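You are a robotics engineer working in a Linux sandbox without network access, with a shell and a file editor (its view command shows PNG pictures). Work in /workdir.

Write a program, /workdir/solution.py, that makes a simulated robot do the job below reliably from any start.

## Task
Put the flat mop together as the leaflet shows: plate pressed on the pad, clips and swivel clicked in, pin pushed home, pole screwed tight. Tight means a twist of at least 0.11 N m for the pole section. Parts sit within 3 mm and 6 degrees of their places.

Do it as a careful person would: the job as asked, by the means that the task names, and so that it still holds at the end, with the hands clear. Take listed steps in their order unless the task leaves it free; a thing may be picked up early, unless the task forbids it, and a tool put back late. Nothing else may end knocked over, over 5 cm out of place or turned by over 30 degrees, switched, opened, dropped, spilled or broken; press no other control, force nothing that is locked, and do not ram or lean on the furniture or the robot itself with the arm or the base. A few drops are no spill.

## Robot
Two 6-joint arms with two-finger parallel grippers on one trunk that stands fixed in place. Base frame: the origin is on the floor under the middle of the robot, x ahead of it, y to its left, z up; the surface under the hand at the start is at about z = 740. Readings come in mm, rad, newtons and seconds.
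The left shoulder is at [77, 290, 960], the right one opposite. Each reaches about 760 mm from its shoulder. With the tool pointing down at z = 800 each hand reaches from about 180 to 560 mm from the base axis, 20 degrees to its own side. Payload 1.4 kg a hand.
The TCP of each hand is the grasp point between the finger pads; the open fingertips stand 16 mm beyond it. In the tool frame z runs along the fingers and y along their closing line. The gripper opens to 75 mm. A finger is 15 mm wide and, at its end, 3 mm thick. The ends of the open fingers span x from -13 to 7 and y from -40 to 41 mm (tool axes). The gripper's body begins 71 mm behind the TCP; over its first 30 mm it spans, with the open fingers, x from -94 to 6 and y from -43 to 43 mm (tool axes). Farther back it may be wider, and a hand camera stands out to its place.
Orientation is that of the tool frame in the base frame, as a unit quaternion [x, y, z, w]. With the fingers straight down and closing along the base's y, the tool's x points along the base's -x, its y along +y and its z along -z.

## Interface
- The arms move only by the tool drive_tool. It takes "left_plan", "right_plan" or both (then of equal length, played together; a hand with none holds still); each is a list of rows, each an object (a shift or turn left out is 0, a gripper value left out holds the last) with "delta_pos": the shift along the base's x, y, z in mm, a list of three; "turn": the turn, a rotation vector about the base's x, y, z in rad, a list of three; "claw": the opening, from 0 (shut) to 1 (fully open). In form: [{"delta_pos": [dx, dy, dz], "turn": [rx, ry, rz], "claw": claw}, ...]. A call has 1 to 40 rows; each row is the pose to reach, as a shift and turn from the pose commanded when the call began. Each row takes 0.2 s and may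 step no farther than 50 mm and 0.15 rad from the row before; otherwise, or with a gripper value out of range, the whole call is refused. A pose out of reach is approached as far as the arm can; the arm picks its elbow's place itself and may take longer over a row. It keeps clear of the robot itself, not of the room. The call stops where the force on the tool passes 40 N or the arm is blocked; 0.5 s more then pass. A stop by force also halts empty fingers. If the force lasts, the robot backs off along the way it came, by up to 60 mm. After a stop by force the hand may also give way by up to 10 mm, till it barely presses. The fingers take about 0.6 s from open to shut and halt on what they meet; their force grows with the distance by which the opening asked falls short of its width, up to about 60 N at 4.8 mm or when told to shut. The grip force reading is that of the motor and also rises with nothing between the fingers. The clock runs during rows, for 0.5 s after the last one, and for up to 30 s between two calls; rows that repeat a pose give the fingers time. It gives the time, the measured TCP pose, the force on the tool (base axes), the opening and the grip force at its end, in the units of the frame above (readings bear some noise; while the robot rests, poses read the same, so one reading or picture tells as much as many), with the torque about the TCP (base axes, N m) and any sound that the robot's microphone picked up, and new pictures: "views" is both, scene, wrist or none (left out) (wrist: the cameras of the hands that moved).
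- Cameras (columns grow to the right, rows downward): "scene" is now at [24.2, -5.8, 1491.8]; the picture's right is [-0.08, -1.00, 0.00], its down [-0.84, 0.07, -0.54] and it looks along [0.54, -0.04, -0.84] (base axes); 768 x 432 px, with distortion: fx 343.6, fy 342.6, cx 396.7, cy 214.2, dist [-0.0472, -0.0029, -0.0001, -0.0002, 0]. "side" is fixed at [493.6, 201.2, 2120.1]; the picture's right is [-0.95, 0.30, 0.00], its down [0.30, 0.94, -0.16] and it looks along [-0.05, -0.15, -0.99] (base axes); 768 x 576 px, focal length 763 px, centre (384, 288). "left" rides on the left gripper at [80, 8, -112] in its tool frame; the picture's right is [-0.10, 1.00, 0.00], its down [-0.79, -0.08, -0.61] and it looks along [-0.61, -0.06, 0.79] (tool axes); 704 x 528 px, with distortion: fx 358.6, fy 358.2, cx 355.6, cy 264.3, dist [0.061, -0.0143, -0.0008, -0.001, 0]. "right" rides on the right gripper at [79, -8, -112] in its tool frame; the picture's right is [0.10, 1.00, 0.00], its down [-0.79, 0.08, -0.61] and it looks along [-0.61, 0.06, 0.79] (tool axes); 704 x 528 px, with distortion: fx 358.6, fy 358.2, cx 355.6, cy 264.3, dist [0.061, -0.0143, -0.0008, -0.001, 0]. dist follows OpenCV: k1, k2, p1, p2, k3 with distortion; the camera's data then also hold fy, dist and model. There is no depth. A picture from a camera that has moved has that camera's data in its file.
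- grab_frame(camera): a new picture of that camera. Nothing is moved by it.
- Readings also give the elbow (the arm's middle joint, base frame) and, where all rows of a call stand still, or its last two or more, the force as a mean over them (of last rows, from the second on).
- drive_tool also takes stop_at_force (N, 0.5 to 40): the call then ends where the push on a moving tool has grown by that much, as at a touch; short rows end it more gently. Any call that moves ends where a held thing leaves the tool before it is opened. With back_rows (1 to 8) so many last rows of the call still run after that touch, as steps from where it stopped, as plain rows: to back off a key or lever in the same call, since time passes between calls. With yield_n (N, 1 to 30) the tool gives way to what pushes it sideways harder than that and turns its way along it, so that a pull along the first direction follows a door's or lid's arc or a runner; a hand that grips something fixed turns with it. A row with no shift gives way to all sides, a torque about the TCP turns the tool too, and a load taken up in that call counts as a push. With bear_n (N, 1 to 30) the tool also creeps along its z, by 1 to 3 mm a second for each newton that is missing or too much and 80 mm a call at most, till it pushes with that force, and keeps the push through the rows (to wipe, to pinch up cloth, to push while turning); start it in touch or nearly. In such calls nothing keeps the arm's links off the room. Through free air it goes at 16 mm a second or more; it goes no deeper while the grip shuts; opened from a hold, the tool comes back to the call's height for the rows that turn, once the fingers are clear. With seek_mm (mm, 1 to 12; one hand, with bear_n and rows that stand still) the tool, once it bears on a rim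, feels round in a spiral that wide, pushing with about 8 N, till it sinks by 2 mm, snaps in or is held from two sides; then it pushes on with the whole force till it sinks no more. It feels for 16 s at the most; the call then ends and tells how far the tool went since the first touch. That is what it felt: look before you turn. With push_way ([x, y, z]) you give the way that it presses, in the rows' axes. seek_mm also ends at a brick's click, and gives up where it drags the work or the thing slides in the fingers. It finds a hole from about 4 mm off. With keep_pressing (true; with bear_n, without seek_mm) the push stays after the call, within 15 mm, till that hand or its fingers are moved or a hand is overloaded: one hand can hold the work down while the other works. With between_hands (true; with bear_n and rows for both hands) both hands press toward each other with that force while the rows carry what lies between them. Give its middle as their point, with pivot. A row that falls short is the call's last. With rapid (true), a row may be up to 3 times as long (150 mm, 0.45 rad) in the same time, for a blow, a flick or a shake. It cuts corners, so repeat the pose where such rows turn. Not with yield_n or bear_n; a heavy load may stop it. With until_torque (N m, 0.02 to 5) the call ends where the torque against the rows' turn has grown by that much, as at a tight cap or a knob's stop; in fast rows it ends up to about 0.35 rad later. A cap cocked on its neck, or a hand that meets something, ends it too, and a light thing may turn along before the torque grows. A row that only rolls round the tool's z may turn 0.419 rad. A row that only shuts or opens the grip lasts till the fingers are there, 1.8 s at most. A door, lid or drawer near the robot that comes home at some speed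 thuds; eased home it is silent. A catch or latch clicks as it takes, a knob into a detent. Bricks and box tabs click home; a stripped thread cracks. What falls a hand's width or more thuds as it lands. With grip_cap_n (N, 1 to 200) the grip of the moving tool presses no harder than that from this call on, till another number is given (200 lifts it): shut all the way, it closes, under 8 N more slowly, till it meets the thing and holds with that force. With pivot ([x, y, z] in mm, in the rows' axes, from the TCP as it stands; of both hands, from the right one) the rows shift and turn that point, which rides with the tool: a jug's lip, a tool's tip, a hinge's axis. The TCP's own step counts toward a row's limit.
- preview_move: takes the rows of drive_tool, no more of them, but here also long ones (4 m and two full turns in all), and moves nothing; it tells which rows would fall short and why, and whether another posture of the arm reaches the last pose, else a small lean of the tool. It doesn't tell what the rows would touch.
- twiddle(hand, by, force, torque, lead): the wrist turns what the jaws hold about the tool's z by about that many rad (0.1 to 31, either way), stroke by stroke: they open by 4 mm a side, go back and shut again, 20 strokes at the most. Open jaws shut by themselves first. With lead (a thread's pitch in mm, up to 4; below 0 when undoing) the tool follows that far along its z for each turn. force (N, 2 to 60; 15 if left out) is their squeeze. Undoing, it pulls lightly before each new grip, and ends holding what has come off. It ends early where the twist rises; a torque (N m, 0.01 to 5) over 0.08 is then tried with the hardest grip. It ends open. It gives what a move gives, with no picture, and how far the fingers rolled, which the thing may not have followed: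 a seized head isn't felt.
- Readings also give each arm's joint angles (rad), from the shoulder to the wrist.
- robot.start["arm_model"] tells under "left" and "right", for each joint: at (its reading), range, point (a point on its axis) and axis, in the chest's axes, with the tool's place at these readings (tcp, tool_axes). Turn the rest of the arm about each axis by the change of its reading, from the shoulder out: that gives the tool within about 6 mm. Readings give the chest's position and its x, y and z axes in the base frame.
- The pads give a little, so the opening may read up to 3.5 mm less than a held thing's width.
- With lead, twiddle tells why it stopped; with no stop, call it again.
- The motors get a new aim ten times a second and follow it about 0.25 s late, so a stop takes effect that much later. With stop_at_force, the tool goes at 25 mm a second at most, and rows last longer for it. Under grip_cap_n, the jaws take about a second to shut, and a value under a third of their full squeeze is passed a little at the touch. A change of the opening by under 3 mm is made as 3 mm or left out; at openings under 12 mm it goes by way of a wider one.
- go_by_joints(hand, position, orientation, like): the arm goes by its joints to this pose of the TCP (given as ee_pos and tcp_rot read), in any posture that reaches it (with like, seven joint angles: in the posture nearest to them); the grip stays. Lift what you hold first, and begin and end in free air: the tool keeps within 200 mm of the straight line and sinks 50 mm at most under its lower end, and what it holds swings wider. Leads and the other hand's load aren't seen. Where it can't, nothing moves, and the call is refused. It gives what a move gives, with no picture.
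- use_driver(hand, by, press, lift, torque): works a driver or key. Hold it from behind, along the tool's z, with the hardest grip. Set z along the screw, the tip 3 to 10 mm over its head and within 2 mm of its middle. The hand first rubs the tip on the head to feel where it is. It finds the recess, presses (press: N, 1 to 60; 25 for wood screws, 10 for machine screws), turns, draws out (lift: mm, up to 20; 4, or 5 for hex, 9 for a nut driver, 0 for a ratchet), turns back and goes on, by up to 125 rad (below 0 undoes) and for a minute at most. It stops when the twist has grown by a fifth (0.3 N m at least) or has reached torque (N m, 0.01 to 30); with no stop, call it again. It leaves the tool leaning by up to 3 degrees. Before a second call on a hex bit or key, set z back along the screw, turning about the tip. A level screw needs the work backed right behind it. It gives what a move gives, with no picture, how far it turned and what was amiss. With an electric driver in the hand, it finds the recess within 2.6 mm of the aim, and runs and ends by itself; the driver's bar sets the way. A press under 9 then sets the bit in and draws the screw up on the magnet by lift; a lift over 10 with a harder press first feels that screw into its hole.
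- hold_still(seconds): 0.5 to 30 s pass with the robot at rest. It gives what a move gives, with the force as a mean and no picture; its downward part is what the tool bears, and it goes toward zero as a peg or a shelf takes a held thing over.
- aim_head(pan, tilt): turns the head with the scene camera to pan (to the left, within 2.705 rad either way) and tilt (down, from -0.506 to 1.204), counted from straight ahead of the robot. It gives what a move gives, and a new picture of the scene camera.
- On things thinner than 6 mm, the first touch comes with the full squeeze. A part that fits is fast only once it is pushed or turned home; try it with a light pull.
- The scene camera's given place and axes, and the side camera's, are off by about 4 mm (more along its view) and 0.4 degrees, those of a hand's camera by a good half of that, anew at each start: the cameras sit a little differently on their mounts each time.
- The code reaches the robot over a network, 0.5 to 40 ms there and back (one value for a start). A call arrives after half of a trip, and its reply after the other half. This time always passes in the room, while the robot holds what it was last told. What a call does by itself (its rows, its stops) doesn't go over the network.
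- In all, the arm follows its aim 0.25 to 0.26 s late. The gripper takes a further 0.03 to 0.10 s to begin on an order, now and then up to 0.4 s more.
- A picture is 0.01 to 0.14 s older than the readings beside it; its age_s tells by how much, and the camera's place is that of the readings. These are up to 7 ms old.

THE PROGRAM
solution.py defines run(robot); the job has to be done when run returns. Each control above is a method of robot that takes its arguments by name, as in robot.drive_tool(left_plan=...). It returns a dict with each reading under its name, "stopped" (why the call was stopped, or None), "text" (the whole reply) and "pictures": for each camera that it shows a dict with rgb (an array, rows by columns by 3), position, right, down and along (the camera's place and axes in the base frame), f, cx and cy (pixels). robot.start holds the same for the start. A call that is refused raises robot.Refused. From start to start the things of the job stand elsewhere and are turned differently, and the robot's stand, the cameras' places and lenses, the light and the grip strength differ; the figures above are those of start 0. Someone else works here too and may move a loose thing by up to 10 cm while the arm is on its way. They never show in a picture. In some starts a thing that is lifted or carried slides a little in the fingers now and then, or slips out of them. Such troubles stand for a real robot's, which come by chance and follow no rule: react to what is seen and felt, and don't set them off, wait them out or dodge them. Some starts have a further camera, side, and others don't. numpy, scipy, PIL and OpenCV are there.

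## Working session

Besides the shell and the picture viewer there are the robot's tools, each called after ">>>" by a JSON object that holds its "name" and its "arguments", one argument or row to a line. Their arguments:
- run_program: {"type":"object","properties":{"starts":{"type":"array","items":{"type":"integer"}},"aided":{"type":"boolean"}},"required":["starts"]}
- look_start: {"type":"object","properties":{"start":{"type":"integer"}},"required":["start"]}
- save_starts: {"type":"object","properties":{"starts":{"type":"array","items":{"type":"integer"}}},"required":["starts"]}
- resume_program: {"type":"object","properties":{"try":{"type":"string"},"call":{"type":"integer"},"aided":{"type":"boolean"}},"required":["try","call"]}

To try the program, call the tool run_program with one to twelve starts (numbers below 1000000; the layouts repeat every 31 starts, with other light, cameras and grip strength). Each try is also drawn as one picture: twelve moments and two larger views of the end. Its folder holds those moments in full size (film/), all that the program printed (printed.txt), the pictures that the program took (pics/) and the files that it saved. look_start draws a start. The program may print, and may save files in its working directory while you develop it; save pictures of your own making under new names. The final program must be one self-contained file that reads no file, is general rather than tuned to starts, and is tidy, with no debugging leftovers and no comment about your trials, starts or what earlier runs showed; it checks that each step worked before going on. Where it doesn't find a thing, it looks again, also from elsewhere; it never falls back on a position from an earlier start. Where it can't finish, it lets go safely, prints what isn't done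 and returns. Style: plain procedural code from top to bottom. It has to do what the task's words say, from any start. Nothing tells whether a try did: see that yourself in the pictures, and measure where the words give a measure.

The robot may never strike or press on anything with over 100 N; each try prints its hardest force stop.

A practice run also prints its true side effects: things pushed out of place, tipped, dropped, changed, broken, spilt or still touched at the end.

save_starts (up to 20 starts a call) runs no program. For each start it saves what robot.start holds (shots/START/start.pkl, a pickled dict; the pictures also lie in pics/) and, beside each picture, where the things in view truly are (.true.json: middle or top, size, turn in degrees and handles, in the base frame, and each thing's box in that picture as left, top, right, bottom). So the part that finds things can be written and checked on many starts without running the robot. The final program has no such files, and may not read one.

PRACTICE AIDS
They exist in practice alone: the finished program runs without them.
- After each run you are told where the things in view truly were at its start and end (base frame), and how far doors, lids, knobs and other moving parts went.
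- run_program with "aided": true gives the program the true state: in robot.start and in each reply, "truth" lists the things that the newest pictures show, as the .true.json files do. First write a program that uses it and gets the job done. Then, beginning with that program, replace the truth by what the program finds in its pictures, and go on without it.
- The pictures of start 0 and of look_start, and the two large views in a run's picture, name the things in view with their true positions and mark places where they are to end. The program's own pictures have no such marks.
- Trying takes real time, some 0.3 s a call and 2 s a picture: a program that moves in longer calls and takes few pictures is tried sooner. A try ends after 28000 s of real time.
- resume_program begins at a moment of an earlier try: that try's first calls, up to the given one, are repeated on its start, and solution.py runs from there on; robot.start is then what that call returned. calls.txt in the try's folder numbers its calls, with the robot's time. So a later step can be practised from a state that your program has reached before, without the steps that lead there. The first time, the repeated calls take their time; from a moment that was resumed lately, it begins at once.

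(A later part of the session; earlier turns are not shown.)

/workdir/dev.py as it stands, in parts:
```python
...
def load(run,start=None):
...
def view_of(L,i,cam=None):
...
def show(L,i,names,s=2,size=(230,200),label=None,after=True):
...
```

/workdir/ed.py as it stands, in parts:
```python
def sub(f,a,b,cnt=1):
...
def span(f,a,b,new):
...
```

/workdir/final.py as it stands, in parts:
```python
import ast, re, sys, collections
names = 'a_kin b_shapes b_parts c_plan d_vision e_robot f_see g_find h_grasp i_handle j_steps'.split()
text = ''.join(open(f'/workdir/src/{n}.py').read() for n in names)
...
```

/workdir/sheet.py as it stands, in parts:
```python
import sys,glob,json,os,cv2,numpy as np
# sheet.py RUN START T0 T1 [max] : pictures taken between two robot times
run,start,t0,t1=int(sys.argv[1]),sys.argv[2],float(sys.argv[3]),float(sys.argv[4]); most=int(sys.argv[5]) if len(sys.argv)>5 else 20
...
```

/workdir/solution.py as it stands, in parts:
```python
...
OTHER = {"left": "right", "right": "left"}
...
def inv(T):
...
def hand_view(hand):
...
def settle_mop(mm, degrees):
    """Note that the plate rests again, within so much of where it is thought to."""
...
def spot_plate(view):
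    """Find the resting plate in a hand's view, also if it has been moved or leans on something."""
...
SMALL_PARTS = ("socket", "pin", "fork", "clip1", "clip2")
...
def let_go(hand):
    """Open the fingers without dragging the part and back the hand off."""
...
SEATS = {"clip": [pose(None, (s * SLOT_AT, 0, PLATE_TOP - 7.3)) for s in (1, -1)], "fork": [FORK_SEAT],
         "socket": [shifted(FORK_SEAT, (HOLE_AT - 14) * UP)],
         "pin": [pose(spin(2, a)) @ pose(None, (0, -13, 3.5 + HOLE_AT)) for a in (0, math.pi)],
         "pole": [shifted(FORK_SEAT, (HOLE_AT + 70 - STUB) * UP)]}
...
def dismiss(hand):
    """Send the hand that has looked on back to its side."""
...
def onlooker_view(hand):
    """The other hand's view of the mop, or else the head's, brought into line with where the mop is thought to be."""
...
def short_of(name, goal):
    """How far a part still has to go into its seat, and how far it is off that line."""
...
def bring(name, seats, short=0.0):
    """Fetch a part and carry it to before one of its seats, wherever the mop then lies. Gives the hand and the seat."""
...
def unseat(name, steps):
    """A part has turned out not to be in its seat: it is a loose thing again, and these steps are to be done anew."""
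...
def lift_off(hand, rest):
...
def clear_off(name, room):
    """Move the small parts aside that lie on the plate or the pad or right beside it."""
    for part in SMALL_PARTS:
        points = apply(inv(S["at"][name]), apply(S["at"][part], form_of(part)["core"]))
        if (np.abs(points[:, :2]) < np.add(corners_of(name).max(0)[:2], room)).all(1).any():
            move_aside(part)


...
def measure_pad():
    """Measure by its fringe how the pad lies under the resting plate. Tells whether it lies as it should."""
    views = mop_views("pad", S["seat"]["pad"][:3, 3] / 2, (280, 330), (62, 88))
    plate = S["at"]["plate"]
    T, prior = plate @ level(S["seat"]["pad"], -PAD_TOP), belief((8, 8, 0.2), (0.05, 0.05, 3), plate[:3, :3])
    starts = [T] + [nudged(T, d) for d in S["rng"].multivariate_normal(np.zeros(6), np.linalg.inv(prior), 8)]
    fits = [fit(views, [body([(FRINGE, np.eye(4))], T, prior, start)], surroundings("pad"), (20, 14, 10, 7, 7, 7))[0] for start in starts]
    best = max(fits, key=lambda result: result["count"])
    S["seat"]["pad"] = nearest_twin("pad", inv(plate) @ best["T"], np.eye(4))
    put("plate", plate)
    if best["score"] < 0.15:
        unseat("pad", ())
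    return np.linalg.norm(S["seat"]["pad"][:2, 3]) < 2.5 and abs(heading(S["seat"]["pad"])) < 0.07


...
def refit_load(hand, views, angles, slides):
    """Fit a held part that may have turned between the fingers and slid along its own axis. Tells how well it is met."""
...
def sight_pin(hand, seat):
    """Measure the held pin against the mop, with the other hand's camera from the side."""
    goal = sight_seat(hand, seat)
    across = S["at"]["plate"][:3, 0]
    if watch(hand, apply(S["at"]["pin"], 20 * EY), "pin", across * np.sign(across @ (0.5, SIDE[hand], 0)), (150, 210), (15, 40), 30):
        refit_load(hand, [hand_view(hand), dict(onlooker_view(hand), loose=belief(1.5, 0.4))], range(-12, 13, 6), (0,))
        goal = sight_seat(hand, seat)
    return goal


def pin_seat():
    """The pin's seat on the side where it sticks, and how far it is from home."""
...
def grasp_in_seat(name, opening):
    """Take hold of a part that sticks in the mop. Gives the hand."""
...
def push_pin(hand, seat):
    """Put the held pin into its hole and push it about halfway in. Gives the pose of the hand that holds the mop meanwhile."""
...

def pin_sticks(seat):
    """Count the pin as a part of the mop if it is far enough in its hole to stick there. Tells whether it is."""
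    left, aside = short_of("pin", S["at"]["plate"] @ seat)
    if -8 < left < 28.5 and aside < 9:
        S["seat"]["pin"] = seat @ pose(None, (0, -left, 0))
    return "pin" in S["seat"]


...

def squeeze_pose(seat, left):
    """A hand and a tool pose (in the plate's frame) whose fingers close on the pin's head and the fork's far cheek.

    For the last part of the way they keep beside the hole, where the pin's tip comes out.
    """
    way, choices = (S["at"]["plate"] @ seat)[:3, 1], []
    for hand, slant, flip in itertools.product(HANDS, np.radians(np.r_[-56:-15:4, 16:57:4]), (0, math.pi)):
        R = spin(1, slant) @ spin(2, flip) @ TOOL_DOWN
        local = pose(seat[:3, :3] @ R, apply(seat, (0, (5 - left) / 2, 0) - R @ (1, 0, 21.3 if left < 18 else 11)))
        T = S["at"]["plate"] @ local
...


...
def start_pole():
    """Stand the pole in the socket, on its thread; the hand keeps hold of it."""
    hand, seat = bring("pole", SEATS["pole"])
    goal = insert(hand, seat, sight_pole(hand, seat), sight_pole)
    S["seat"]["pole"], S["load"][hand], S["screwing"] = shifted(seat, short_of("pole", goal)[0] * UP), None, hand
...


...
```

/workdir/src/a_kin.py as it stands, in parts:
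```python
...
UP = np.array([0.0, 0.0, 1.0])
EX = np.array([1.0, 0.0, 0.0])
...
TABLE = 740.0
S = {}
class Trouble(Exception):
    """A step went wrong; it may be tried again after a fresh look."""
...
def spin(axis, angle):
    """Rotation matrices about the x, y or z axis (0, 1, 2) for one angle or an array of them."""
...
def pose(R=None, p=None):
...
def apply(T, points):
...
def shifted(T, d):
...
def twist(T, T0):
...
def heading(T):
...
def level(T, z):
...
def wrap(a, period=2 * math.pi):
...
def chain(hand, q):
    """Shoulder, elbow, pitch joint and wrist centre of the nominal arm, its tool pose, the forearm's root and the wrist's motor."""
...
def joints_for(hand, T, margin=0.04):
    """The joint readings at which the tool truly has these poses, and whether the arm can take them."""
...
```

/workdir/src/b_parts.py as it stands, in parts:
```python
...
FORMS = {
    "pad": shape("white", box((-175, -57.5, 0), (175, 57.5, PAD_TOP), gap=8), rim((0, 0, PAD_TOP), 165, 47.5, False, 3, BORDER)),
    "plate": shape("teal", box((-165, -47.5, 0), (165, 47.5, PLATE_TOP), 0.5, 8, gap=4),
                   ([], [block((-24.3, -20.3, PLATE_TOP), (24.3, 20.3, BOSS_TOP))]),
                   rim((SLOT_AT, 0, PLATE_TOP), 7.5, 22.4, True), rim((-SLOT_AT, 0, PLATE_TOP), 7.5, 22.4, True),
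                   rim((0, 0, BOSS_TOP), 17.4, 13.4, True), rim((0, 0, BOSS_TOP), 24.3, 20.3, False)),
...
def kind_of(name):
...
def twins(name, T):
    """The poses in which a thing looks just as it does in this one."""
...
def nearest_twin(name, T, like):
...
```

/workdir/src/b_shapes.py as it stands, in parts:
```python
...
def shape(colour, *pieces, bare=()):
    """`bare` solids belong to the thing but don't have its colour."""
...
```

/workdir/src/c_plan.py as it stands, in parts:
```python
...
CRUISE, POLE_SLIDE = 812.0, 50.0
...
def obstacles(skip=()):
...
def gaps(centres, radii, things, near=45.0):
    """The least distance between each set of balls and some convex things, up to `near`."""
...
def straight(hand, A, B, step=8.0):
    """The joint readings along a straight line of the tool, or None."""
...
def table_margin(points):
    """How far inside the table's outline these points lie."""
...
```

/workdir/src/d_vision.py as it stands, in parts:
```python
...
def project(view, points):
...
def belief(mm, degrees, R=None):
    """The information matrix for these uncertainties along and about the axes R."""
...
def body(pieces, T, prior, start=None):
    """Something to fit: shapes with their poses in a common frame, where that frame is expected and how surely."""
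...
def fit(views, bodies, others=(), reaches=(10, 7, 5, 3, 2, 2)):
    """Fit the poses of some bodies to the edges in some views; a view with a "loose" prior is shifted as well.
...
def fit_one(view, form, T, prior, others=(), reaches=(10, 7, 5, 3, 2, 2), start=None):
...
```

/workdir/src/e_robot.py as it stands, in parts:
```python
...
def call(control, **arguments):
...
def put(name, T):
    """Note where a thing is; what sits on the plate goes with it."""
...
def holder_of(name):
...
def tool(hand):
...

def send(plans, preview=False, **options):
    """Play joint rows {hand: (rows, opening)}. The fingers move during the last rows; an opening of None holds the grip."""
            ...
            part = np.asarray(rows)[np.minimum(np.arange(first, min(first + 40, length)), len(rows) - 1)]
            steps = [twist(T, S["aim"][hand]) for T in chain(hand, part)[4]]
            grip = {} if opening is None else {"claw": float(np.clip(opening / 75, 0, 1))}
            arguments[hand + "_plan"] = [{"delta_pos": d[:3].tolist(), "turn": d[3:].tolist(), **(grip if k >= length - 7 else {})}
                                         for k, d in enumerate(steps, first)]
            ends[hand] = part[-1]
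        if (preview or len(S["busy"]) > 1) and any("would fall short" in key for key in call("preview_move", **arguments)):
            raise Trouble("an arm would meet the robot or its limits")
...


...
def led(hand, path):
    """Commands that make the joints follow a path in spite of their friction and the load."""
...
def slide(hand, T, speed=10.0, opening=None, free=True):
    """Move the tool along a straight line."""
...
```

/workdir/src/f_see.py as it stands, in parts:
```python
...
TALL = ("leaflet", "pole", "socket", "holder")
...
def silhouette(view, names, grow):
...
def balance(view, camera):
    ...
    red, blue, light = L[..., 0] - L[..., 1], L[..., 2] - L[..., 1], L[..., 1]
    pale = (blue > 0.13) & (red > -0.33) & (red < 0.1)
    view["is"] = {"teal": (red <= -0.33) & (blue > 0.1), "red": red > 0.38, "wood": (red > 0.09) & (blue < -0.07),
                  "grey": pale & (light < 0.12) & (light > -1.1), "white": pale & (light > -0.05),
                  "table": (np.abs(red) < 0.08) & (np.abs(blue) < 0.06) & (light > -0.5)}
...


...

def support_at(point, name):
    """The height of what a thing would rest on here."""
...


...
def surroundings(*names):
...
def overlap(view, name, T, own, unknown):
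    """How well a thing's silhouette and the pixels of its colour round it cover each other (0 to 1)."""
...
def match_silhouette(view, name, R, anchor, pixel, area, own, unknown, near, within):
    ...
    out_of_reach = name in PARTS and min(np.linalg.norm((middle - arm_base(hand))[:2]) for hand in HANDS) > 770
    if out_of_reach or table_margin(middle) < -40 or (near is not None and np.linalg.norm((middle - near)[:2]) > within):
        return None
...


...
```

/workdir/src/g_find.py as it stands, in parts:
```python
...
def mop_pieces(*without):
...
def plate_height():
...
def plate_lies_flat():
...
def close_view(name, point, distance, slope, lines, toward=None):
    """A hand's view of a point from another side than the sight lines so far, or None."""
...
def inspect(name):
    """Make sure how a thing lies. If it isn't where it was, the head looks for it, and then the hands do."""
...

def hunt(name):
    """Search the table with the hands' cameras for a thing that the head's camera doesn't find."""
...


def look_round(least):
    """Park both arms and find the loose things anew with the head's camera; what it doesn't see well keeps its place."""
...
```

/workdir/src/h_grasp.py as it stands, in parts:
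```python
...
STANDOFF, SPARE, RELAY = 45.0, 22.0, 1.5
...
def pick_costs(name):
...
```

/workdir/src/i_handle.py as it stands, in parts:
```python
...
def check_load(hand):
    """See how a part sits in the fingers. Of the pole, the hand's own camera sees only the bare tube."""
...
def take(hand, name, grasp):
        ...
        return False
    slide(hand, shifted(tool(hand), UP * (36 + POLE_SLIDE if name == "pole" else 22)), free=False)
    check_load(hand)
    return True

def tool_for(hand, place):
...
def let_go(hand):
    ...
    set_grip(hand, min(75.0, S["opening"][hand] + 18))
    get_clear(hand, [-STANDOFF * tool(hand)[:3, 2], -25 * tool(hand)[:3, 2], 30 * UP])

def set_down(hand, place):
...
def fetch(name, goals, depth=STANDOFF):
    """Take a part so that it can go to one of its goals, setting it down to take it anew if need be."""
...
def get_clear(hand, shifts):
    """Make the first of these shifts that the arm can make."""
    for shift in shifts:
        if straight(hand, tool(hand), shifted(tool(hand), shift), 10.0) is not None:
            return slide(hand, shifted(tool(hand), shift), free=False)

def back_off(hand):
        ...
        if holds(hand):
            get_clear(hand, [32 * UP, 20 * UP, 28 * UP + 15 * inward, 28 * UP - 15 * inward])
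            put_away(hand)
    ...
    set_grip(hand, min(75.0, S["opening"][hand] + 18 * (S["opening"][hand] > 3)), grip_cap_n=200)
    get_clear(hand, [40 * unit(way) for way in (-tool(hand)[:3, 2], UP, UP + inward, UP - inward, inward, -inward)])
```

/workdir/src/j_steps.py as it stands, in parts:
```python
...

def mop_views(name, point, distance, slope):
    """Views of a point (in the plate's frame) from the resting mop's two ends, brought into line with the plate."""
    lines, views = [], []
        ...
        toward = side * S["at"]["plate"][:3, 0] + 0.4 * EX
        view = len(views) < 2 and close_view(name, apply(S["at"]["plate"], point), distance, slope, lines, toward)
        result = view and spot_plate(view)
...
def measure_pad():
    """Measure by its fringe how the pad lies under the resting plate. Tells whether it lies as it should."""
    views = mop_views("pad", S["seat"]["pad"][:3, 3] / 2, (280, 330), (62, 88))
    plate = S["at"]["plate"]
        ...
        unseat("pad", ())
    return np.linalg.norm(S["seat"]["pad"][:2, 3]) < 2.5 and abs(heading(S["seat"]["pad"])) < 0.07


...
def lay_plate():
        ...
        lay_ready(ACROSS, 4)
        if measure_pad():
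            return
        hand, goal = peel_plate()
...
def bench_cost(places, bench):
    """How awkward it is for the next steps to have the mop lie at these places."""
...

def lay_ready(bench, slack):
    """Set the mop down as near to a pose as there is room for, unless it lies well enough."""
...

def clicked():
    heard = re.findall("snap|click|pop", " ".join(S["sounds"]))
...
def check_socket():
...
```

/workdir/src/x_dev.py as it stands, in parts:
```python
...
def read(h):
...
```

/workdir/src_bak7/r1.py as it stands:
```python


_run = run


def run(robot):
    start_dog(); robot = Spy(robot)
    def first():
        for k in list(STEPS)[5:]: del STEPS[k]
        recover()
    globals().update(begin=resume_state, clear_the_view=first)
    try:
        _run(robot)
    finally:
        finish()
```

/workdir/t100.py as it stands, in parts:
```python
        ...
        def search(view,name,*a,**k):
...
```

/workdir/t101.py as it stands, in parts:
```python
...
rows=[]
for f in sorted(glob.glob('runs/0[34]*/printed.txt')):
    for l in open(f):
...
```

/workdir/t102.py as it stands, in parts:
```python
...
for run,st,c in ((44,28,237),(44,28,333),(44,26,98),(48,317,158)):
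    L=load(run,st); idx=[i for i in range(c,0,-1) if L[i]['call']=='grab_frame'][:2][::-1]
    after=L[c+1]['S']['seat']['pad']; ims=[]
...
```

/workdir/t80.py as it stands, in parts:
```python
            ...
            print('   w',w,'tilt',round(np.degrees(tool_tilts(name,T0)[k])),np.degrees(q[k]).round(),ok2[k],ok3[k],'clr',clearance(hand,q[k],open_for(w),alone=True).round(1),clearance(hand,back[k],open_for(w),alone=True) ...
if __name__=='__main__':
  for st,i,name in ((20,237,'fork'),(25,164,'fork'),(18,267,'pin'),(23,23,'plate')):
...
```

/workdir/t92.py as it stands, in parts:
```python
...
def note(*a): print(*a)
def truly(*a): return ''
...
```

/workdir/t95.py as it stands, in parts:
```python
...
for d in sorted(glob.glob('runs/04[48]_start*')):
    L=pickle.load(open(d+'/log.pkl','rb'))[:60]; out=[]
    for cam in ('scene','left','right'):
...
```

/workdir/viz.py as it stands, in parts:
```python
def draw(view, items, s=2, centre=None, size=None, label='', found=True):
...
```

View /workdir/v/a.png

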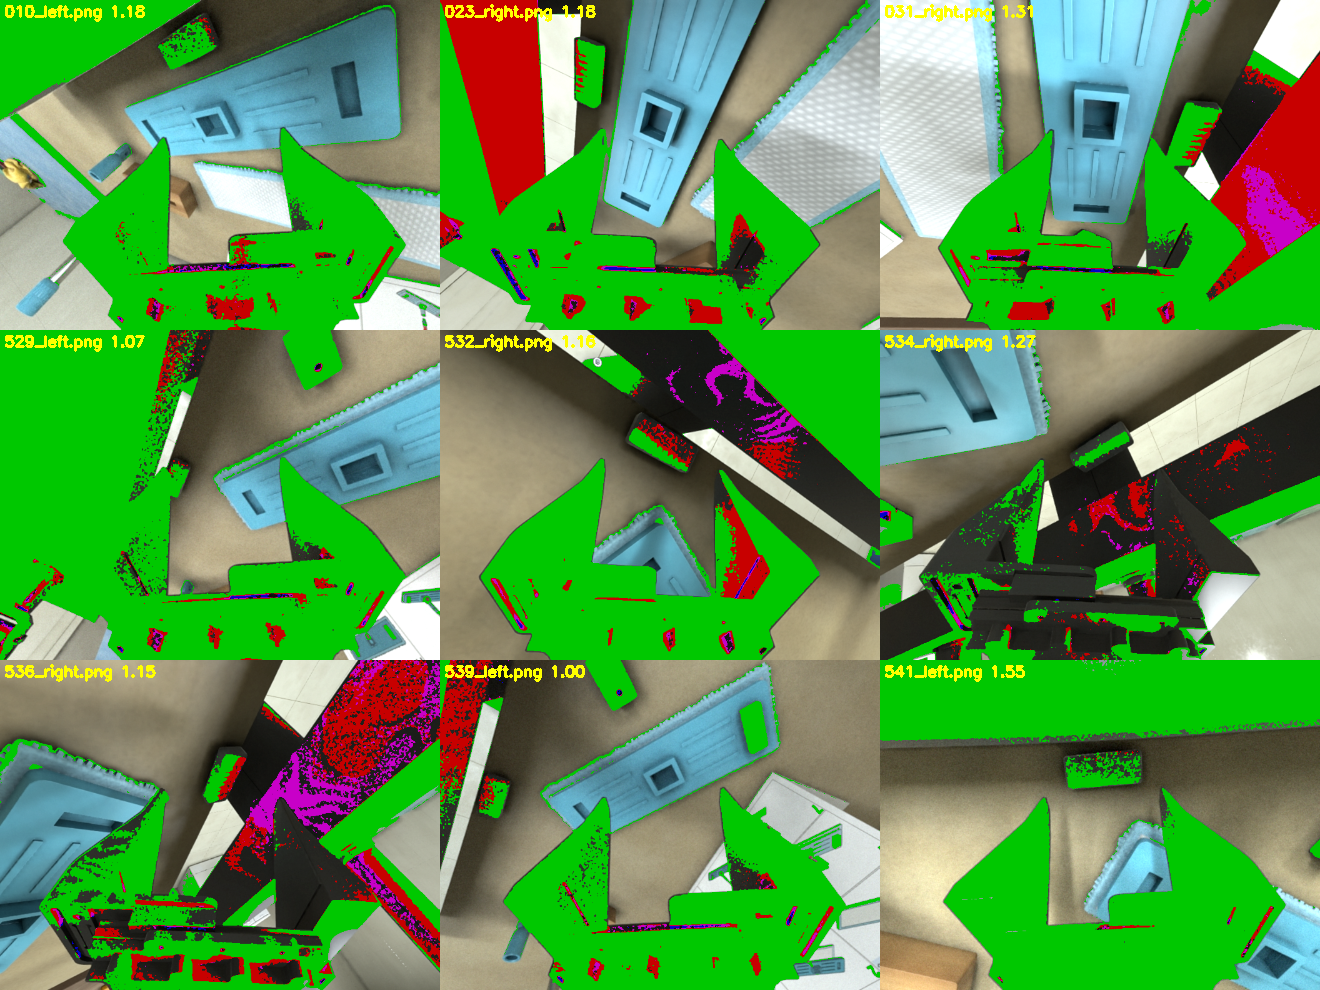

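```bash
cd /workdir && cp -r src src_bak8 && cat ed.py && cat > e110.py <<'EOF'
from ed import *
# finding
sub('f_see','''"grey": pale & (light < 0.12) & (light > -1.1), "white": pale & (light > -0.05),''',
'''"grey": pale & (light < 0.12) & (light > -1.3), "white": pale & (light > -0.05),''')
sub('f_see','''    pale = (blue > 0.13) & (red''','''    pale = (blue > 0.13 + 0.05 * np.clip(light + 0.5, -1, 0)) & (red''')
sub('f_see','''def support_at(point, name):''','''def on_table(points):
    """Whether points lie over the table, whose near edge the shelf may hide."""
    return np.maximum(table_margin(points), table_margin(points + 30 * EX)) > 5


def support_at(point, name):''')
sub('f_see','''    if out_of_reach or table_margin(middle) < -40 or (near''','''    if out_of_reach or not on_table(middle) or (near''')
span('g_find','def hunt(name):','def look_round(','''def hidden_in(view, points):
    """Which points a view doesn't show."""
    uv, size = project(view, points).round().astype(int), np.array(view["free"].shape[::-1])
    inside = np.clip(uv, 0, size - 1)
    return (silhouette(view, TALL, 3) | (view["free"] == 0))[inside[:, 1], inside[:, 0]] | (inside != uv).any(1)


def hunt(name):
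    """Search the table with the hands' cameras for a thing that the head's camera doesn't find."""
    grid = np.array([(x, y, TABLE + 15) for x in range(165, 726, 20) for y in range(-600, 601, 20)], float)
    grid = grid[on_table(grid)]
    chance = 0.02 + hidden_in(S["overview"], grid) * (grid[:, 0] < 660) * np.where(grid[:, 0] < 220, 2, 1)
    if name in S["at"]:
        chance += 4 * np.exp(-(np.linalg.norm(grid - S["at"][name][:3, 3], axis=1) / 120) ** 2)
    chance *= gaps(grid[:, None], np.zeros(1), obstacles((name,)), 45.0) > 0
    apart = np.linalg.norm(grid[:, None] - grid, axis=2)
    for _ in range(20):
        best = ((apart < 110) @ chance).argmax()
        chance *= np.where(apart[best] < 110, 0.4, 1)
        view = close_view(name, grid[best], (280, 340), (45, 88), [])
        if view:
            chance *= np.where((apart[best] < 160) & ~hidden_in(view, grid), 0.12, 1)
            found = search(view, name, apart=S["seat"] if name == "plate" else ())
            note('hunt', name, grid[best], found and (round(found['match'], 2), round(found['score'], 2), found['T'][:3, 3]))
            if found and found["match"] > 0.4 and found["score"] > 0.35:
                put(name, found["T"])
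                return
    raise Trouble(f"the {kind_of(name)} can't be found")


''')
# moves that the robot would cut short
sub('e_robot','''def send(plans, preview=False, **options):''','''def tool_rows(hand, rows):
    return [{"delta_pos": d[:3].tolist(), "turn": d[3:].tolist()} for d in (twist(T, S["aim"][hand]) for T in chain(hand, rows)[4])]


def allowed(**plans):
    """Whether the robot would let its arms go all the way of these plans."""
    return not any("would fall short" in key for key in call("preview_move", **plans))


def send(plans, preview=False, **options):''')
sub('e_robot','''            steps = [twist(T, S["aim"][hand]) for T in chain(hand, part)[4]]
''','')
sub('e_robot','''            arguments[hand + "_plan"] = [{"delta_pos": d[:3].tolist(), "turn": d[3:].tolist(), **(grip if k >= length - 7 else {})}
                                         for k, d in enumerate(steps, first)]
''','''            arguments[hand + "_plan"] = [dict(row, **(grip if k >= length - 7 else {})) for k, row in enumerate(tool_rows(hand, part), first)]
''')
sub('e_robot','''and any("would fall short" in key for key in call("preview_move", **arguments)):''','''and not allowed(**arguments):''')
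sub('i_handle','''        if straight(hand, tool(hand), shifted(tool(hand), shift), 10.0) is not None:
            return slide''','''        path = straight(hand, tool(hand), shifted(tool(hand), shift), 10.0)
        if path is not None and allowed(**{hand + "_plan": tool_rows(hand, led(hand, path[1:]))}):
            note('clear by', shift) if shift is not shifts[0] else None
            return slide''')
sub('i_handle','''    slide(hand, shifted(tool(hand), UP * (36 + POLE_SLIDE if name == "pole" else 22)), free=False)
    check_load(hand)
''','''    rise = UP * (36 + POLE_SLIDE if name == "pole" else 22)
    get_clear(hand, [rise + out * EX for out in (0, 25, 45)])
    check_load(hand)
''')
sub('i_handle','''[32 * UP, 20 * UP, 28 * UP + 15 * inward, 28 * UP - 15 * inward])''','''[32 * UP, 28 * UP + 25 * EX, 20 * UP, 28 * UP + 15 * inward, 28 * UP - 15 * inward, 30 * EX])''')
sub('i_handle','''for way in (-tool(hand)[:3, 2], UP, UP + inward, UP - inward, inward, -inward)])''','''for way in (-tool(hand)[:3, 2], UP, UP + EX, UP + inward, UP - inward, EX, inward, -inward)])''')
sub('i_handle','''-25 * tool(hand)[:3, 2], 30 * UP])''','''-25 * tool(hand)[:3, 2], 30 * UP, 30 * (UP + EX)])''')
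# the pad
sub('j_steps','''def mop_views(name, point, distance, slope):
    """Views of a point (in the plate's frame) from the resting mop's two ends, brought into line with the plate."""''',
'''def mop_views(name, point, distance, slope, outward=0.0):
    """Views from the resting mop's two ends, brought into line with the plate: of a point in its frame, or so far outward of it."""''')
sub('j_steps','''apply(S["at"]["plate"], point), distance, slope, lines, toward)''','''apply(S["at"]["plate"], point - side * outward * EX), distance, slope, lines, toward)''')
sub('j_steps','''    """Measure by its fringe how the pad lies under the resting plate. Tells whether it lies as it should."""
    views = mop_views("pad", S["seat"]["pad"][:3, 3] / 2, (280, 330), (62, 88))''','''    """Measure by its fringe how the pad lies under the resting plate. Gives how far off it is; a degree counts as 0.6 mm."""
    views = mop_views("pad", S["seat"]["pad"][:3, 3] / 2, (250, 310), (62, 88), 125.0)''')
sub('j_steps','''    return np.linalg.norm(S["seat"]["pad"][:2, 3]) < 2.5 and abs(heading(S["seat"]["pad"])) < 0.07
''','''    return max(np.linalg.norm(S["seat"]["pad"][:2, 3]), 35 * abs(heading(S["seat"]["pad"])))


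def pad_sits(most):
    """Tell whether the pad lies within so many mm of its place. A near thing is measured twice."""
    off = measure_pad()
    return (off if abs(off - most) > 0.7 else (off + measure_pad()) / 2) < most


def check_pad():
    if not pad_sits(3.0):
        S["done"].discard("plate pressed on the pad")
        raise Trouble("the pad has shifted under the plate")
''')
sub('j_steps','''        if measure_pad():
            return''','''        if pad_sits(2.5):
            return''')
span('j_steps','def lay_ready(bench, slack):','def clicked():','''def lies_ready(bench, most):
    """Whether the mop lies well enough, or where it was last put as the best that could be done."""
    T, (last, place) = S["at"]["plate"], S.get("laid", (None, None))
    as_laid = last is bench and np.linalg.norm(twist(nearest_twin("plate", T, place), place) * (1, 1, 1, 150, 150, 150)) < 25
    return plate_lies_flat() and (as_laid or bench_cost(T[None], bench)[0] <= most)


def lay_ready(bench, slack):
    """Set the mop down as near to a pose as there is room for, unless it lies well enough."""
    places = np.array([pose(spin(2, a + half) @ bench[:3, :3], bench[:3, 3] + (x, y, 0)) for x in range(-45, 136, 15)
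                       for y in range(-140, 101, 20) for a in (-0.3, -0.15, 0, 0.15, 0.3, 0.6) for half in (0, math.pi)])
    for number in range(3):
        cost, hand = bench_cost(places, bench), holder_of("plate")
        in_hand = hand is not None
        if not in_hand:
            inspect("plate")
            if lies_ready(bench, cost.min() + slack) or not any(wanted.any() for wanted in pick_costs("plate")[1].values()):
                break
            hand, _ = fetch("plate", lambda: twins("plate", places[cost.argmin()]))
        cost += 0.2 * np.abs(wrap(np.arctan2(places[:, 1, 0], places[:, 0, 0]) - heading(S["at"]["plate"])))
        T = tool_for(hand, places)
        for poses in (T, shifted(T, 25 * UP), shifted(T, -STANDOFF * T[:, :3, 2])):
            cost[~joints_for(hand, poses, 0.07)[1]] = np.inf
        note('bench', places[cost.argmin()][:3, 3], np.degrees(heading(places[cost.argmin()])), cost.min())
        place = places[cost.argmin()] if np.isfinite(cost.min()) else level(S["at"]["plate"], plate_height())
        set_down(hand, place)
        S["laid"] = None if in_hand else bench, place
    if number and "plate pressed on the pad" in S["done"]:
        check_pad()
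        if "socket" in S["seat"] and "pin" not in S["seat"]:
            check_socket()


''')
EOF
PYTHONPATH=. python3 e110.py && grep -n "overview\|def twins\|def nearest_twin" src/*.py | grep -v "^src/e[0-9]\|x_"; cat src/m1.py src/r1.py
```

```text
def sub(f,a,b,cnt=1):
    s=open(f'/workdir/src/{f}.py').read(); assert a in s,(f,a); open(f'/workdir/src/{f}.py','w').write(s.replace(a,b) if cnt==0 else s.replace(a,b,cnt))
def span(f,a,b,new):
    s=open(f'/workdir/src/{f}.py').read(); i=s.index(a); j=s.index(b,i+1) if b else len(s); open(f'/workdir/src/{f}.py','w').write(s[:i]+new+s[j:])
src/b_parts.py:55:def twins(name, T):
src/b_parts.py:61:def nearest_twin(name, T, like):
src/f_see.py:219:    S["overview"] = view
src/g_find.py:269:    chance = 0.02 + hidden_in(S["overview"], grid) * (grid[:, 0] < 660) * np.where(grid[:, 0] < 220, 2, 1)


_run = run


def run(robot):
    start_dog(); robot = Spy(robot)
    try:
        _run(robot)
    finally:
        finish()


_run = run


def run(robot):
    start_dog(); robot = Spy(robot)
    def first(robot):
        resume_state(robot)
        for k in list(STEPS)[9:]: del STEPS[k]
        recover()
    globals().update(begin=first)
    try:
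        _run(robot)
    finally:
        finish()
```

```bash
cd /workdir && cat > t104.py <<'EOF'
exec(open('t80.py').read().split("if __name__")[0])
import re
for d in sorted(glob.glob('runs/04[3489]_*')):
    txt=open(d+'/printed.txt').read()
    cs=[int(m) for m in re.findall(r'\[(\d+) t=\d+\] seat pin',txt)][:1]
    if not cs: continue
    L=pickle.load(open(d+'/log.pkl','rb')); off=L[0]['offset']
    for c in cs:
        i=next(k for k in range(c-off,0,-1) if L[k]['call']=='grab_frame' and L[k]['S']['load'].get(list(L[k]['pictures'])[0]))
        v=view_of(L,i); put('plate',L[c-off+1]['S']['at']['plate'])
        r=fit_one(v,FORMS['socket'],S['at']['socket'],belief(2,3),surroundings('socket'),(10,7,5,3,2,2))
        print(d[5:],i,round(r['score'],2),round(r['count']),D(twist(r['T'],S['at']['socket'])),flush=True)
    del L
EOF
timeout 570 python3 t104.py 2>&1 | tail -40
```

```text
043_start15 408 0.08 1 [ 0.05 -0.13 -0.65  0.1  -0.26  0.06]
043_start16 406 0.0 0 [0. 0. 0. 0. 0. 0.]
043_start17 286 0.0 0 [0. 0. 0. 0. 0. 0.]
043_start19 294 0.0 0 [0. 0. 0. 0. 0. 0.]
043_start21 342 0.0 0 [0. 0. 0. 0. 0. 0.]
043_start22 311 0.0 0 [0. 0. 0. 0. 0. 0.]
043_start24 286 0.0 0 [0. 0. 0. 0. 0. 0.]
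044_start14 405 0.0 0 [0. 0. 0. 0. 0. 0.]
044_start18 482 0.0 0 [0. 0. 0. 0. 0. 0.]
044_start20 322 0.0 0 [0. 0. 0. 0. 0. 0.]
044_start23 380 0.0 0 [0. 0. 0. 0. 0. 0.]
044_start25 317 0.0 0 [0. 0. 0. 0. 0. 0.]
044_start26 384 0.0 0 [0. 0. 0. 0. 0. 0.]
044_start27 292 0.0 0 [0. 0. 0. 0. 0. 0.]
044_start28 528 0.0 0 [0. 0. 0. 0. 0. 0.]
044_start29 290 0.0 0 [0. 0. 0. 0. 0. 0.]
044_start30 337 0.0 0 [0. 0. 0. 0. 0. 0.]
044_start31 476 0.0 0 [0. 0. 0. 0. 0. 0.]
044_start34 329 0.0 0 [0. 0. 0. 0. 0. 0.]
048_start312 420 0.0 0 [0. 0. 0. 0. 0. 0.]
048_start317 333 0.0 0 [0. 0. 0. 0. 0. 0.]
```

```bash
cd /workdir && cat > t104.py <<'EOF'
exec(open('t80.py').read().split("if __name__")[0])
import re
ims=[]
for d in sorted(glob.glob('runs/04[3489]_*')):
    txt=open(d+'/printed.txt').read()
    cs=[int(m) for m in re.findall(r'\[(\d+) t=\d+\] refit pin',txt)][:1]
    if not cs: continue
    L=pickle.load(open(d+'/log.pkl','rb')); off=L[0]['offset']
    for c in cs:
        i=next(k for k in range(c-off,0,-1) if L[k]['call']=='grab_frame' and not L[k]['S']['load'].get(list(L[k]['pictures'])[0]))
        v=dict(view_of(L,i),loose=belief(5,1.2)); fit([v], [body(mop_pieces(), S["at"]["plate"], belief(0.1, 0.01))], surroundings("plate", *S["seat"]), (24, 16, 10, 7, 5))
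        v.pop('loose')
        r=fit_one(v,FORMS['socket'],S['at']['socket'],belief(2,3),surroundings('socket'),(10,7,5,3,2,2))
        print(d[5:],i,round(r['score'],2),round(r['count']),round(overlap(v,'socket',r['T'],v['is']['teal'],v['free']==0),2),D(twist(r['T'],S['at']['socket'])),flush=True)
        if len(ims)<6: ims.append(cv2.resize(draw(v,[(FORMS['socket'],r['T'],surroundings('socket'))],1),(470,352)))
    del L
cv2.imwrite('v/a.png',np.vstack([np.hstack(ims[:3]),np.hstack(ims[3:])]))
EOF
timeout 570 python3 t104.py 2>&1 | tail -40
```

```text
043_start15 411 0.72 51 0.52 [ 0.1   0.53 -0.59  0.73  1.15 -0.02]
043_start16 409 0.74 61 0.59 [ 1.21 -0.08 -0.48  0.1   0.07  0.6 ]
043_start17 289 0.59 42 0.54 [ 0.01  0.53  0.11  0.94 -0.72 -0.09]
043_start19 297 0.65 52 0.61 [ 0.4   1.38  0.64  1.98  0.27 -0.02]
043_start21 345 0.69 52 0.64 [ 1.21  0.04 -0.32  0.23 -0.67 -0.07]
043_start22 314 0.7 53 0.62 [ 1.15  0.05 -0.26  0.08 -1.14  0.06]
043_start24 289 0.75 39 0.52 [ 0.53 -0.05  0.53  0.3  -1.67 -0.07]
044_start14 408 0.61 40 0.58 [ 0.48 -0.16 -0.4  -0.19  0.39  0.05]
044_start18 485 0.72 65 0.6 [ 0.95 -0.52 -0.06 -0.16 -0.44  0.45]
044_start20 325 0.76 47 0.57 [ 0.63  0.47  0.24  0.5  -1.31  0.08]
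044_start23 383 0.74 61 0.54 [-0.19 -0.06 -1.76  0.43  2.27  0.33]
044_start25 320 0.65 52 0.56 [ 0.28  0.01 -0.44  0.05 -0.21 -0.06]
044_start26 387 0.86 62 0.53 [ 0.55  0.54 -0.5   0.62  0.34  0.05]
044_start27 295 0.88 53 0.64 [-0.08 -0.71 -0.4   1.05 -0.36 -0.52]
044_start28 531 0.57 48 0.59 [ 0.93  0.03 -0.15  0.34  0.35  0.54]
044_start29 293 0.69 41 0.51 [-0.09  0.44 -1.49  0.75  1.92 -0.01]
044_start30 340 0.85 69 0.56 [ 1.1  -0.35  0.08 -0.46 -1.28 -0.05]
044_start31 479 0.61 47 0.59 [ 0.49  0.77 -0.12  0.89 -0.61  0.09]
044_start34 332 0.71 60 0.57 [ 0.23 -0.4  -1.06  0.19  1.21  0.  ]
048_start312 423 0.58 40 0.55 [-0.38 -0.24 -1.6  -0.68  2.03  0.01]
048_start317 336 0.59 46 0.5 [ 0.51  0.   -0.51  0.03  0.13 -0.02]
```

View /workdir/v/a.png

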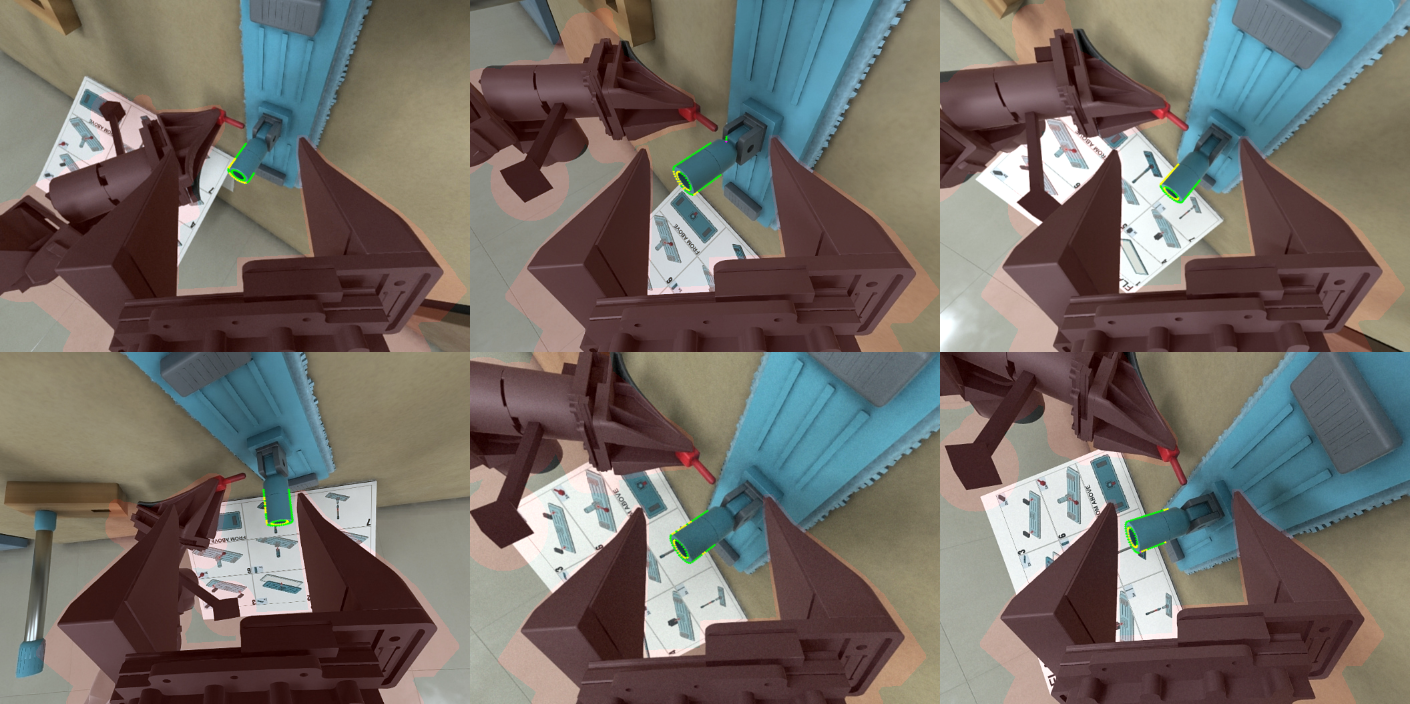

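```bash
cd /workdir && cat > e111.py <<'EOF'
from ed import *
sub('j_steps','''    for part in SMALL_PARTS:
        points''','''    for part in (part for part in SMALL_PARTS if part not in S["seat"]):
        points''')
sub('j_steps','''    if best["score"] < 0.15:
        unseat("pad", ())''','''    if best["score"] < 0.15:
        unseat("pad", ("plate pressed on the pad",))''')
sub('j_steps','''    """Measure the held pin against the mop, with the other hand's camera from the side."""''',
'''    """Measure the held pin against the mop, with the other hand's camera from the side, and see that the socket is still there."""''')
sub('j_steps','''        refit_load(hand, [hand_view(hand), dict(onlooker_view(hand), loose=belief(1.5, 0.4))], range(-12, 13, 6), (0,))
''','''        side = dict(onlooker_view(hand), loose=belief(1.5, 0.4))
        socket = fit_one(dict(side), FORMS["socket"], S["at"]["socket"], belief(2, 3), surroundings("socket"), (10, 7, 5, 3, 2, 2))
        note('socket there', round(socket['score'], 2), round(socket['count']), D(twist(socket['T'], S['at']['socket'])))
        if socket["score"] < 0.25:
            raise Trouble("the socket can't be seen in the fork")
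        refit_load(hand, [hand_view(hand), side], range(-12, 13, 6), (0,))
''')
span('j_steps','def pin_sticks(seat):','def squeeze_pose(','''def pin_sticks(seat, most):
    """Count the pin as a part of the mop if it is in its hole with no more than so much left to go. Tells whether it is."""
    left, aside = short_of("pin", S["at"]["plate"] @ seat)
    if -8 < left < most and aside < 9:
        S["seat"]["pin"] = seat @ pose(None, (0, -left, 0))
    return "pin" in S["seat"]


def pin_comes_out(hand, seat):
    """Draw the held pin straight back if it has only begun to enter. Tells whether it is free of the mop."""
    if not pin_sticks(seat, 28.5) and short_of("pin", S["at"]["plate"] @ seat)[0] < 37:
        get_clear(hand, [-20 * S["at"]["pin"][:3, 1]])
        settle_mop(10, 4)
        spot_plate(hand_view(hand))
        note('drawn back', short_of('pin', S['at']['plate'] @ seat), truly('pin', 'plate'))
    return not pin_sticks(seat, 33)


def start_pin():
    """Get the pin so far in that the fingers can span its head and the fork. Once it sticks it is left there, come what may."""
    if "pin" in S["upset"]:
        inspect("pin")
        if any(pin_sticks(seat, 33) for seat in SEATS["pin"]):
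            return
    if "pin" in S["seat"]:
        hand, seat = grasp_in_seat("pin", 38.0), pin_seat()[0]
        del S["seat"]["pin"]
        S["load"][hand], S["width"][hand] = ("pin", inv(tool(hand)) @ S["at"]["pin"]), 16
    else:
        hand, seat = bring("pin", SEATS["pin"], 12)
    try:
        rest = push_pin(hand, seat)
    finally:
        if not pin_comes_out(hand, seat):
            S["load"][hand] = None
    if S["load"][hand]:
        raise Trouble("the pin doesn't go in")
    let_go(hand)
    lift_off(OTHER[hand], rest)
    settle_mop(2, 0.5)
    dismiss(hand)


''')
sub('j_steps','''    """Stand the pole in the socket, on its thread; the hand keeps hold of it."""
''','''    """Stand the pole in the socket, on its thread; the hand keeps hold of it."""
    check_pad()
''')
EOF
PYTHONPATH=. python3 e111.py && sed -n 135,195p src/d_vision.py; cat b.sh; ./b.sh m1 && python3 -c "import ast;ast.parse(open('solution.py').read())"
```

```text
    return offset, np.clip((strength[rows, best] - 0.035) / 0.07, 0, 1)


def belief(mm, degrees, R=None):
    """The information matrix for these uncertainties along and about the axes R."""
    W = np.diag(1 / np.r_[np.ones(3) * mm, np.radians(np.ones(3) * degrees)] ** 2)
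    B = np.kron(np.eye(2), np.eye(3) if R is None else R)
    return B @ W @ B.T


def edge_jacobian(view, X, normal, origin):
    C = apply(inv(view["T"]), X)
    g = np.column_stack([normal, -(normal * C[:, :2]).sum(1) / C[:, 2]]) * (view["f"][0] / C[:, 2:])
    g = g @ view["T"][:3, :3].T
    return np.hstack([g, np.cross(X - origin, g)])


def body(pieces, T, prior, start=None):
    """Something to fit: shapes with their poses in a common frame, where that frame is expected and how surely."""
    return {"pieces": pieces, "T": T, "prior": prior, "start": T if start is None else start}


def fit(views, bodies, others=(), reaches=(10, 7, 5, 3, 2, 2)):
    """Fit the poses of some bodies to the edges in some views; a view with a "loose" prior is shifted as well.

    Gives for each body its pose, the share and number of its edge samples that were met, that number less a part of those missed,
    and what the views tell about the pose.
    """
    origin, count = pose(None, bodies[0]["T"][:3, 3]), len(bodies)
    expected, poses = [b["T"] for b in bodies] + [origin] * len(views), [b["start"] for b in bodies] + [origin] * len(views)
    prior = block_diag(*[b["prior"] for b in bodies], *[view.get("loose", belief(0.01, 0.001)) for view in views])
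    for reach in reaches:
        J, offset, quality, owner = [np.zeros((0, len(prior)))], [np.zeros(0)], [np.zeros(0)], [np.zeros(0)]
        placed = [(k, form, poses[k] @ seat) for k, b in enumerate(bodies) for form, seat in b["pieces"]]
        for j, view in enumerate(views, count):
            view = dict(view, T=poses[j] @ inv(origin) @ view["T"])
            for k, form, T in placed:
                X, uv, normal, kind, _ = visible_edges(view, form, T, list(others) + [p[1:] for p in placed if p[2] is not T])
                if len(X):
                    o, w = find_edges(view, form["colour"], uv, normal, kind, min(reach, view.get("reach", 99)))
                    rows = np.zeros((len(X), len(prior)))
                    rows[:, 6 * k:6 * k + 6] = edge_jacobian(view, X, normal, poses[k][:3, 3])
                    rows[:, 6 * j:6 * j + 6] = -edge_jacobian(view, X, normal, poses[j][:3, 3])
                    J, offset, quality, owner = J + [rows], offset + [o], quality + [w], owner + [np.full(len(X), k)]
        J, offset, quality, owner = np.vstack(J), np.concatenate(offset), np.concatenate(quality), np.concatenate(owner)
        away, d = np.concatenate([twist(T, T0) for T, T0 in zip(poses, expected)]), np.zeros(len(prior))
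        for scale in np.geomspace(0.6 * reach, max(0.5, 0.15 * reach), 5):
            w = quality / (1 + ((offset - J @ d) / scale) ** 2) ** 2 / max(1.0, 0.3 * reach) ** 2
            H = J.T @ (J * w[:, None])
            d = np.linalg.solve(H + prior, J.T @ (w * offset) - prior @ away)
        poses = [nudged(T, d[6 * k:6 * k + 6]) for k, T in enumerate(poses)]
    for view, T in zip(views, poses[count:]):
        view["T"] = T @ inv(origin) @ view["T"] if "loose" in view else view["T"]
    pixels_per_mm = np.linalg.norm(J.reshape(len(J), len(poses), 6)[:, :count, :3], axis=(1, 2))
    good = quality * np.exp(-0.5 * ((offset - J @ d) / np.maximum(0.8, 0.35 * pixels_per_mm)) ** 2)
    return [{"T": poses[k], "score": good[owner == k].sum() / max(12, (owner == k).sum()), "count": good[owner == k].sum(),
             "evidence": (1.4 * good[owner == k] - 0.4).sum(), "info": H[6 * k:6 * k + 6, 6 * k:6 * k + 6]} for k in range(count)]


def fit_one(view, form, T, prior, others=(), reaches=(10, 7, 5, 3, 2, 2), start=None):
    return fit([view], [body([(form, np.eye(4))], T, prior, start)], others, reaches)[0]
#!/bin/bash
cd /workdir; ./mk.sh a_kin b_shapes b_parts c_plan d_vision e_robot f_see g_find h_grasp i_handle j_steps x_dog x_log "$@"; python3 -m py_compile solution.py && python3 -m pyflakes solution.py 2>/dev/null | head
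```

```bash
cd /workdir && PYTHONPATH=. python3 -c "
from ed import *
sub('j_steps','if socket[\"score\"] < 0.25:','if socket[\"evidence\"] < -3:')
" && ./b.sh m1 && timeout 300 python3 dry.py 14 15 3 0 2>&1 | tail -15 | cut -c1-200
```

```text
14 plate b2.0 clip1 clip2 b3.6 fork1 socket pin1 pole 6
```

>>> {"name": "run_program", "arguments": {
  "starts": [417,421,424],
  "aided": true
}}

```text
start 417: the program ran to its end; ended at 1261 s after 782 calls; force stops 0; side effects: none; picture: runs/051_start417/film.png
truly, at the start (base frame, mm): mop pad middle [419.0, -19.0, 744.0], turned -98.0 degrees; mop plate middle [266.0, -88.0, 752.0], turned -88.0 degrees; pole socket middle [303.0, -349.0, 782.0], turned 145.0 degrees; hinge pin middle [541.0, -473.0, 748.0], turned 7.0 degrees; end clip middle [184.0, -76.0, 751.0], turned 3.0 degrees; end clip middle [339.0, 324.0, 751.0], turned 165.0 degrees; swivel fork middle [256.0, 138.0, 753.0], turned 60.0 degrees; pole section middle [389.0, -356.0, 885.0], turned -110.0 degrees; mop parts holder middle [403.0, -318.0, 758.0], turned -110.0 degrees; mop leaflet middle [662.0, -23.0, 873.0], turned -79.0 degrees
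truly, at the end (base frame, mm): mop pad middle [346.0, 2.0, 744.0], turned -160.0 degrees; mop plate middle [345.0, 2.0, 761.0], turned -160.0 degrees; pole socket middle [345.0, 2.0, 819.0], turned -162.0 degrees; hinge pin middle [348.0, -7.0, 791.0], turned 19.0 degrees; end clip middle [218.0, -44.0, 764.0], turned 20.0 degrees; end clip middle [472.0, 47.0, 764.0], turned 20.0 degrees; swivel fork middle [345.0, 2.0, 778.0], turned 20.0 degrees; pole section middle [345.0, 2.0, 968.0], turned 33.0 degrees
                                                                                                                                                                                                                                                                                                                                                                                                                                                                                                                                                                                                                                                                                                                                                                                                                                                                                                                                                                                                                                                                                                                                                                                                                                                                                                                                                                                                                                                                                                                                                                                                                                                                                                                                                                                                                                                                                                                                                        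                                                                                                                                                                                                                                                                                                                                                                                                                                                                                                                                                                                              
real time 1506 cpu 66 calls 783 pictures 175

start 421: the program ran to its end; ended at 1278 s after 821 calls; force stops 0; side effects: none; picture: runs/051_start421/film.png
truly, at the start (base frame, mm): mop pad middle [447.0, -55.0, 744.0], turned -91.0 degrees; mop plate middle [259.0, 154.0, 752.0], turned 81.0 degrees; pole socket middle [233.0, -343.0, 782.0], turned 51.0 degrees; hinge pin middle [200.0, -183.0, 748.0], turned -161.0 degrees; end clip middle [389.0, 372.0, 751.0], turned -46.0 degrees; end clip middle [556.0, 155.0, 751.0], turned -11.0 degrees; swivel fork middle [394.0, 174.0, 753.0], turned 82.0 degrees; pole section middle [498.0, -380.0, 885.0], turned -118.0 degrees; mop parts holder middle [517.0, -345.0, 758.0], turned -118.0 degrees; mop leaflet middle [723.0, -24.0, 873.0], turned -87.0 degrees
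truly, at the end (base frame, mm): mop pad middle [396.0, 16.0, 744.0], turned -161.0 degrees; mop plate middle [396.0, 16.0, 761.0], turned 19.0 degrees; pole socket middle [395.0, 16.0, 819.0], turned 17.0 degrees; hinge pin middle [398.0, 7.0, 791.0], turned 17.0 degrees; end clip middle [268.0, -28.0, 764.0], turned -161.0 degrees; end clip middle [523.0, 59.0, 764.0], turned 18.0 degrees; swivel fork middle [396.0, 16.0, 778.0], turned -161.0 degrees; pole section middle [395.0, 15.0, 968.0], turned -10.0 degrees
                                                                                                                                                                                                                                                                                                                                                                                                                                                                                                                                                                                                                                                                                                                                                                                                                                                                                                                                                                                                                                                                                                                                                                                                                                                                                                                                                                                                                                                                                                                                                                                                                                                                                                                                                                                                                                                                                                                                                   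                                                                                                                                                                                                                                                                                                                                                                                                                                                                                                                                                                                                   
real time 1406 cpu 64 calls 822 pictures 181

start 424: the program ran to its end; ended at 1181 s after 767 calls; force stops 0; side effects: none; picture: runs/051_start424/film.png
truly, at the start (base frame, mm): mop pad middle [478.0, -74.0, 744.0], turned -91.0 degrees; mop plate middle [324.0, 6.0, 752.0], turned -87.0 degrees; pole socket middle [397.0, -360.0, 782.0], turned -36.0 degrees; hinge pin middle [313.0, -361.0, 748.0], turned -118.0 degrees; end clip middle [449.0, 140.0, 751.0], turned 103.0 degrees; end clip middle [304.0, 349.0, 751.0], turned -71.0 degrees; swivel fork middle [553.0, 162.0, 753.0], turned -157.0 degrees; pole section middle [525.0, -404.0, 885.0], turned -76.0 degrees; mop parts holder middle [515.0, -365.0, 758.0], turned -76.0 degrees
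truly, at the end (base frame, mm): mop pad middle [407.0, -37.0, 744.0], turned -152.0 degrees; mop plate middle [406.0, -37.0, 761.0], turned -153.0 degrees; pole socket middle [405.0, -37.0, 819.0], turned 26.0 degrees; hinge pin middle [410.0, -46.0, 791.0], turned 26.0 degrees; end clip middle [286.0, -100.0, 764.0], turned 28.0 degrees; end clip middle [525.0, 25.0, 764.0], turned -152.0 degrees; swivel fork middle [406.0, -37.0, 778.0], turned -153.0 degrees; pole section middle [406.0, -38.0, 968.0], turned 8.0 degrees
                                                                                                                                                                                                                                                                                                                                                                                                                                                                                                                                                                                                                                                                                                                                                                                                                                                                                                                                                                                                                                                                                                                                                                                                                                                                                                                                                                                                                                                                                                                                                                                                                                                                                                                                                                                                                                                                                                                                           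                                                                                                                                                                                                                                                                                                                                                                                                                                                                                                                                                                                                           
real time 1363 cpu 53 calls 768 pictures 171
```

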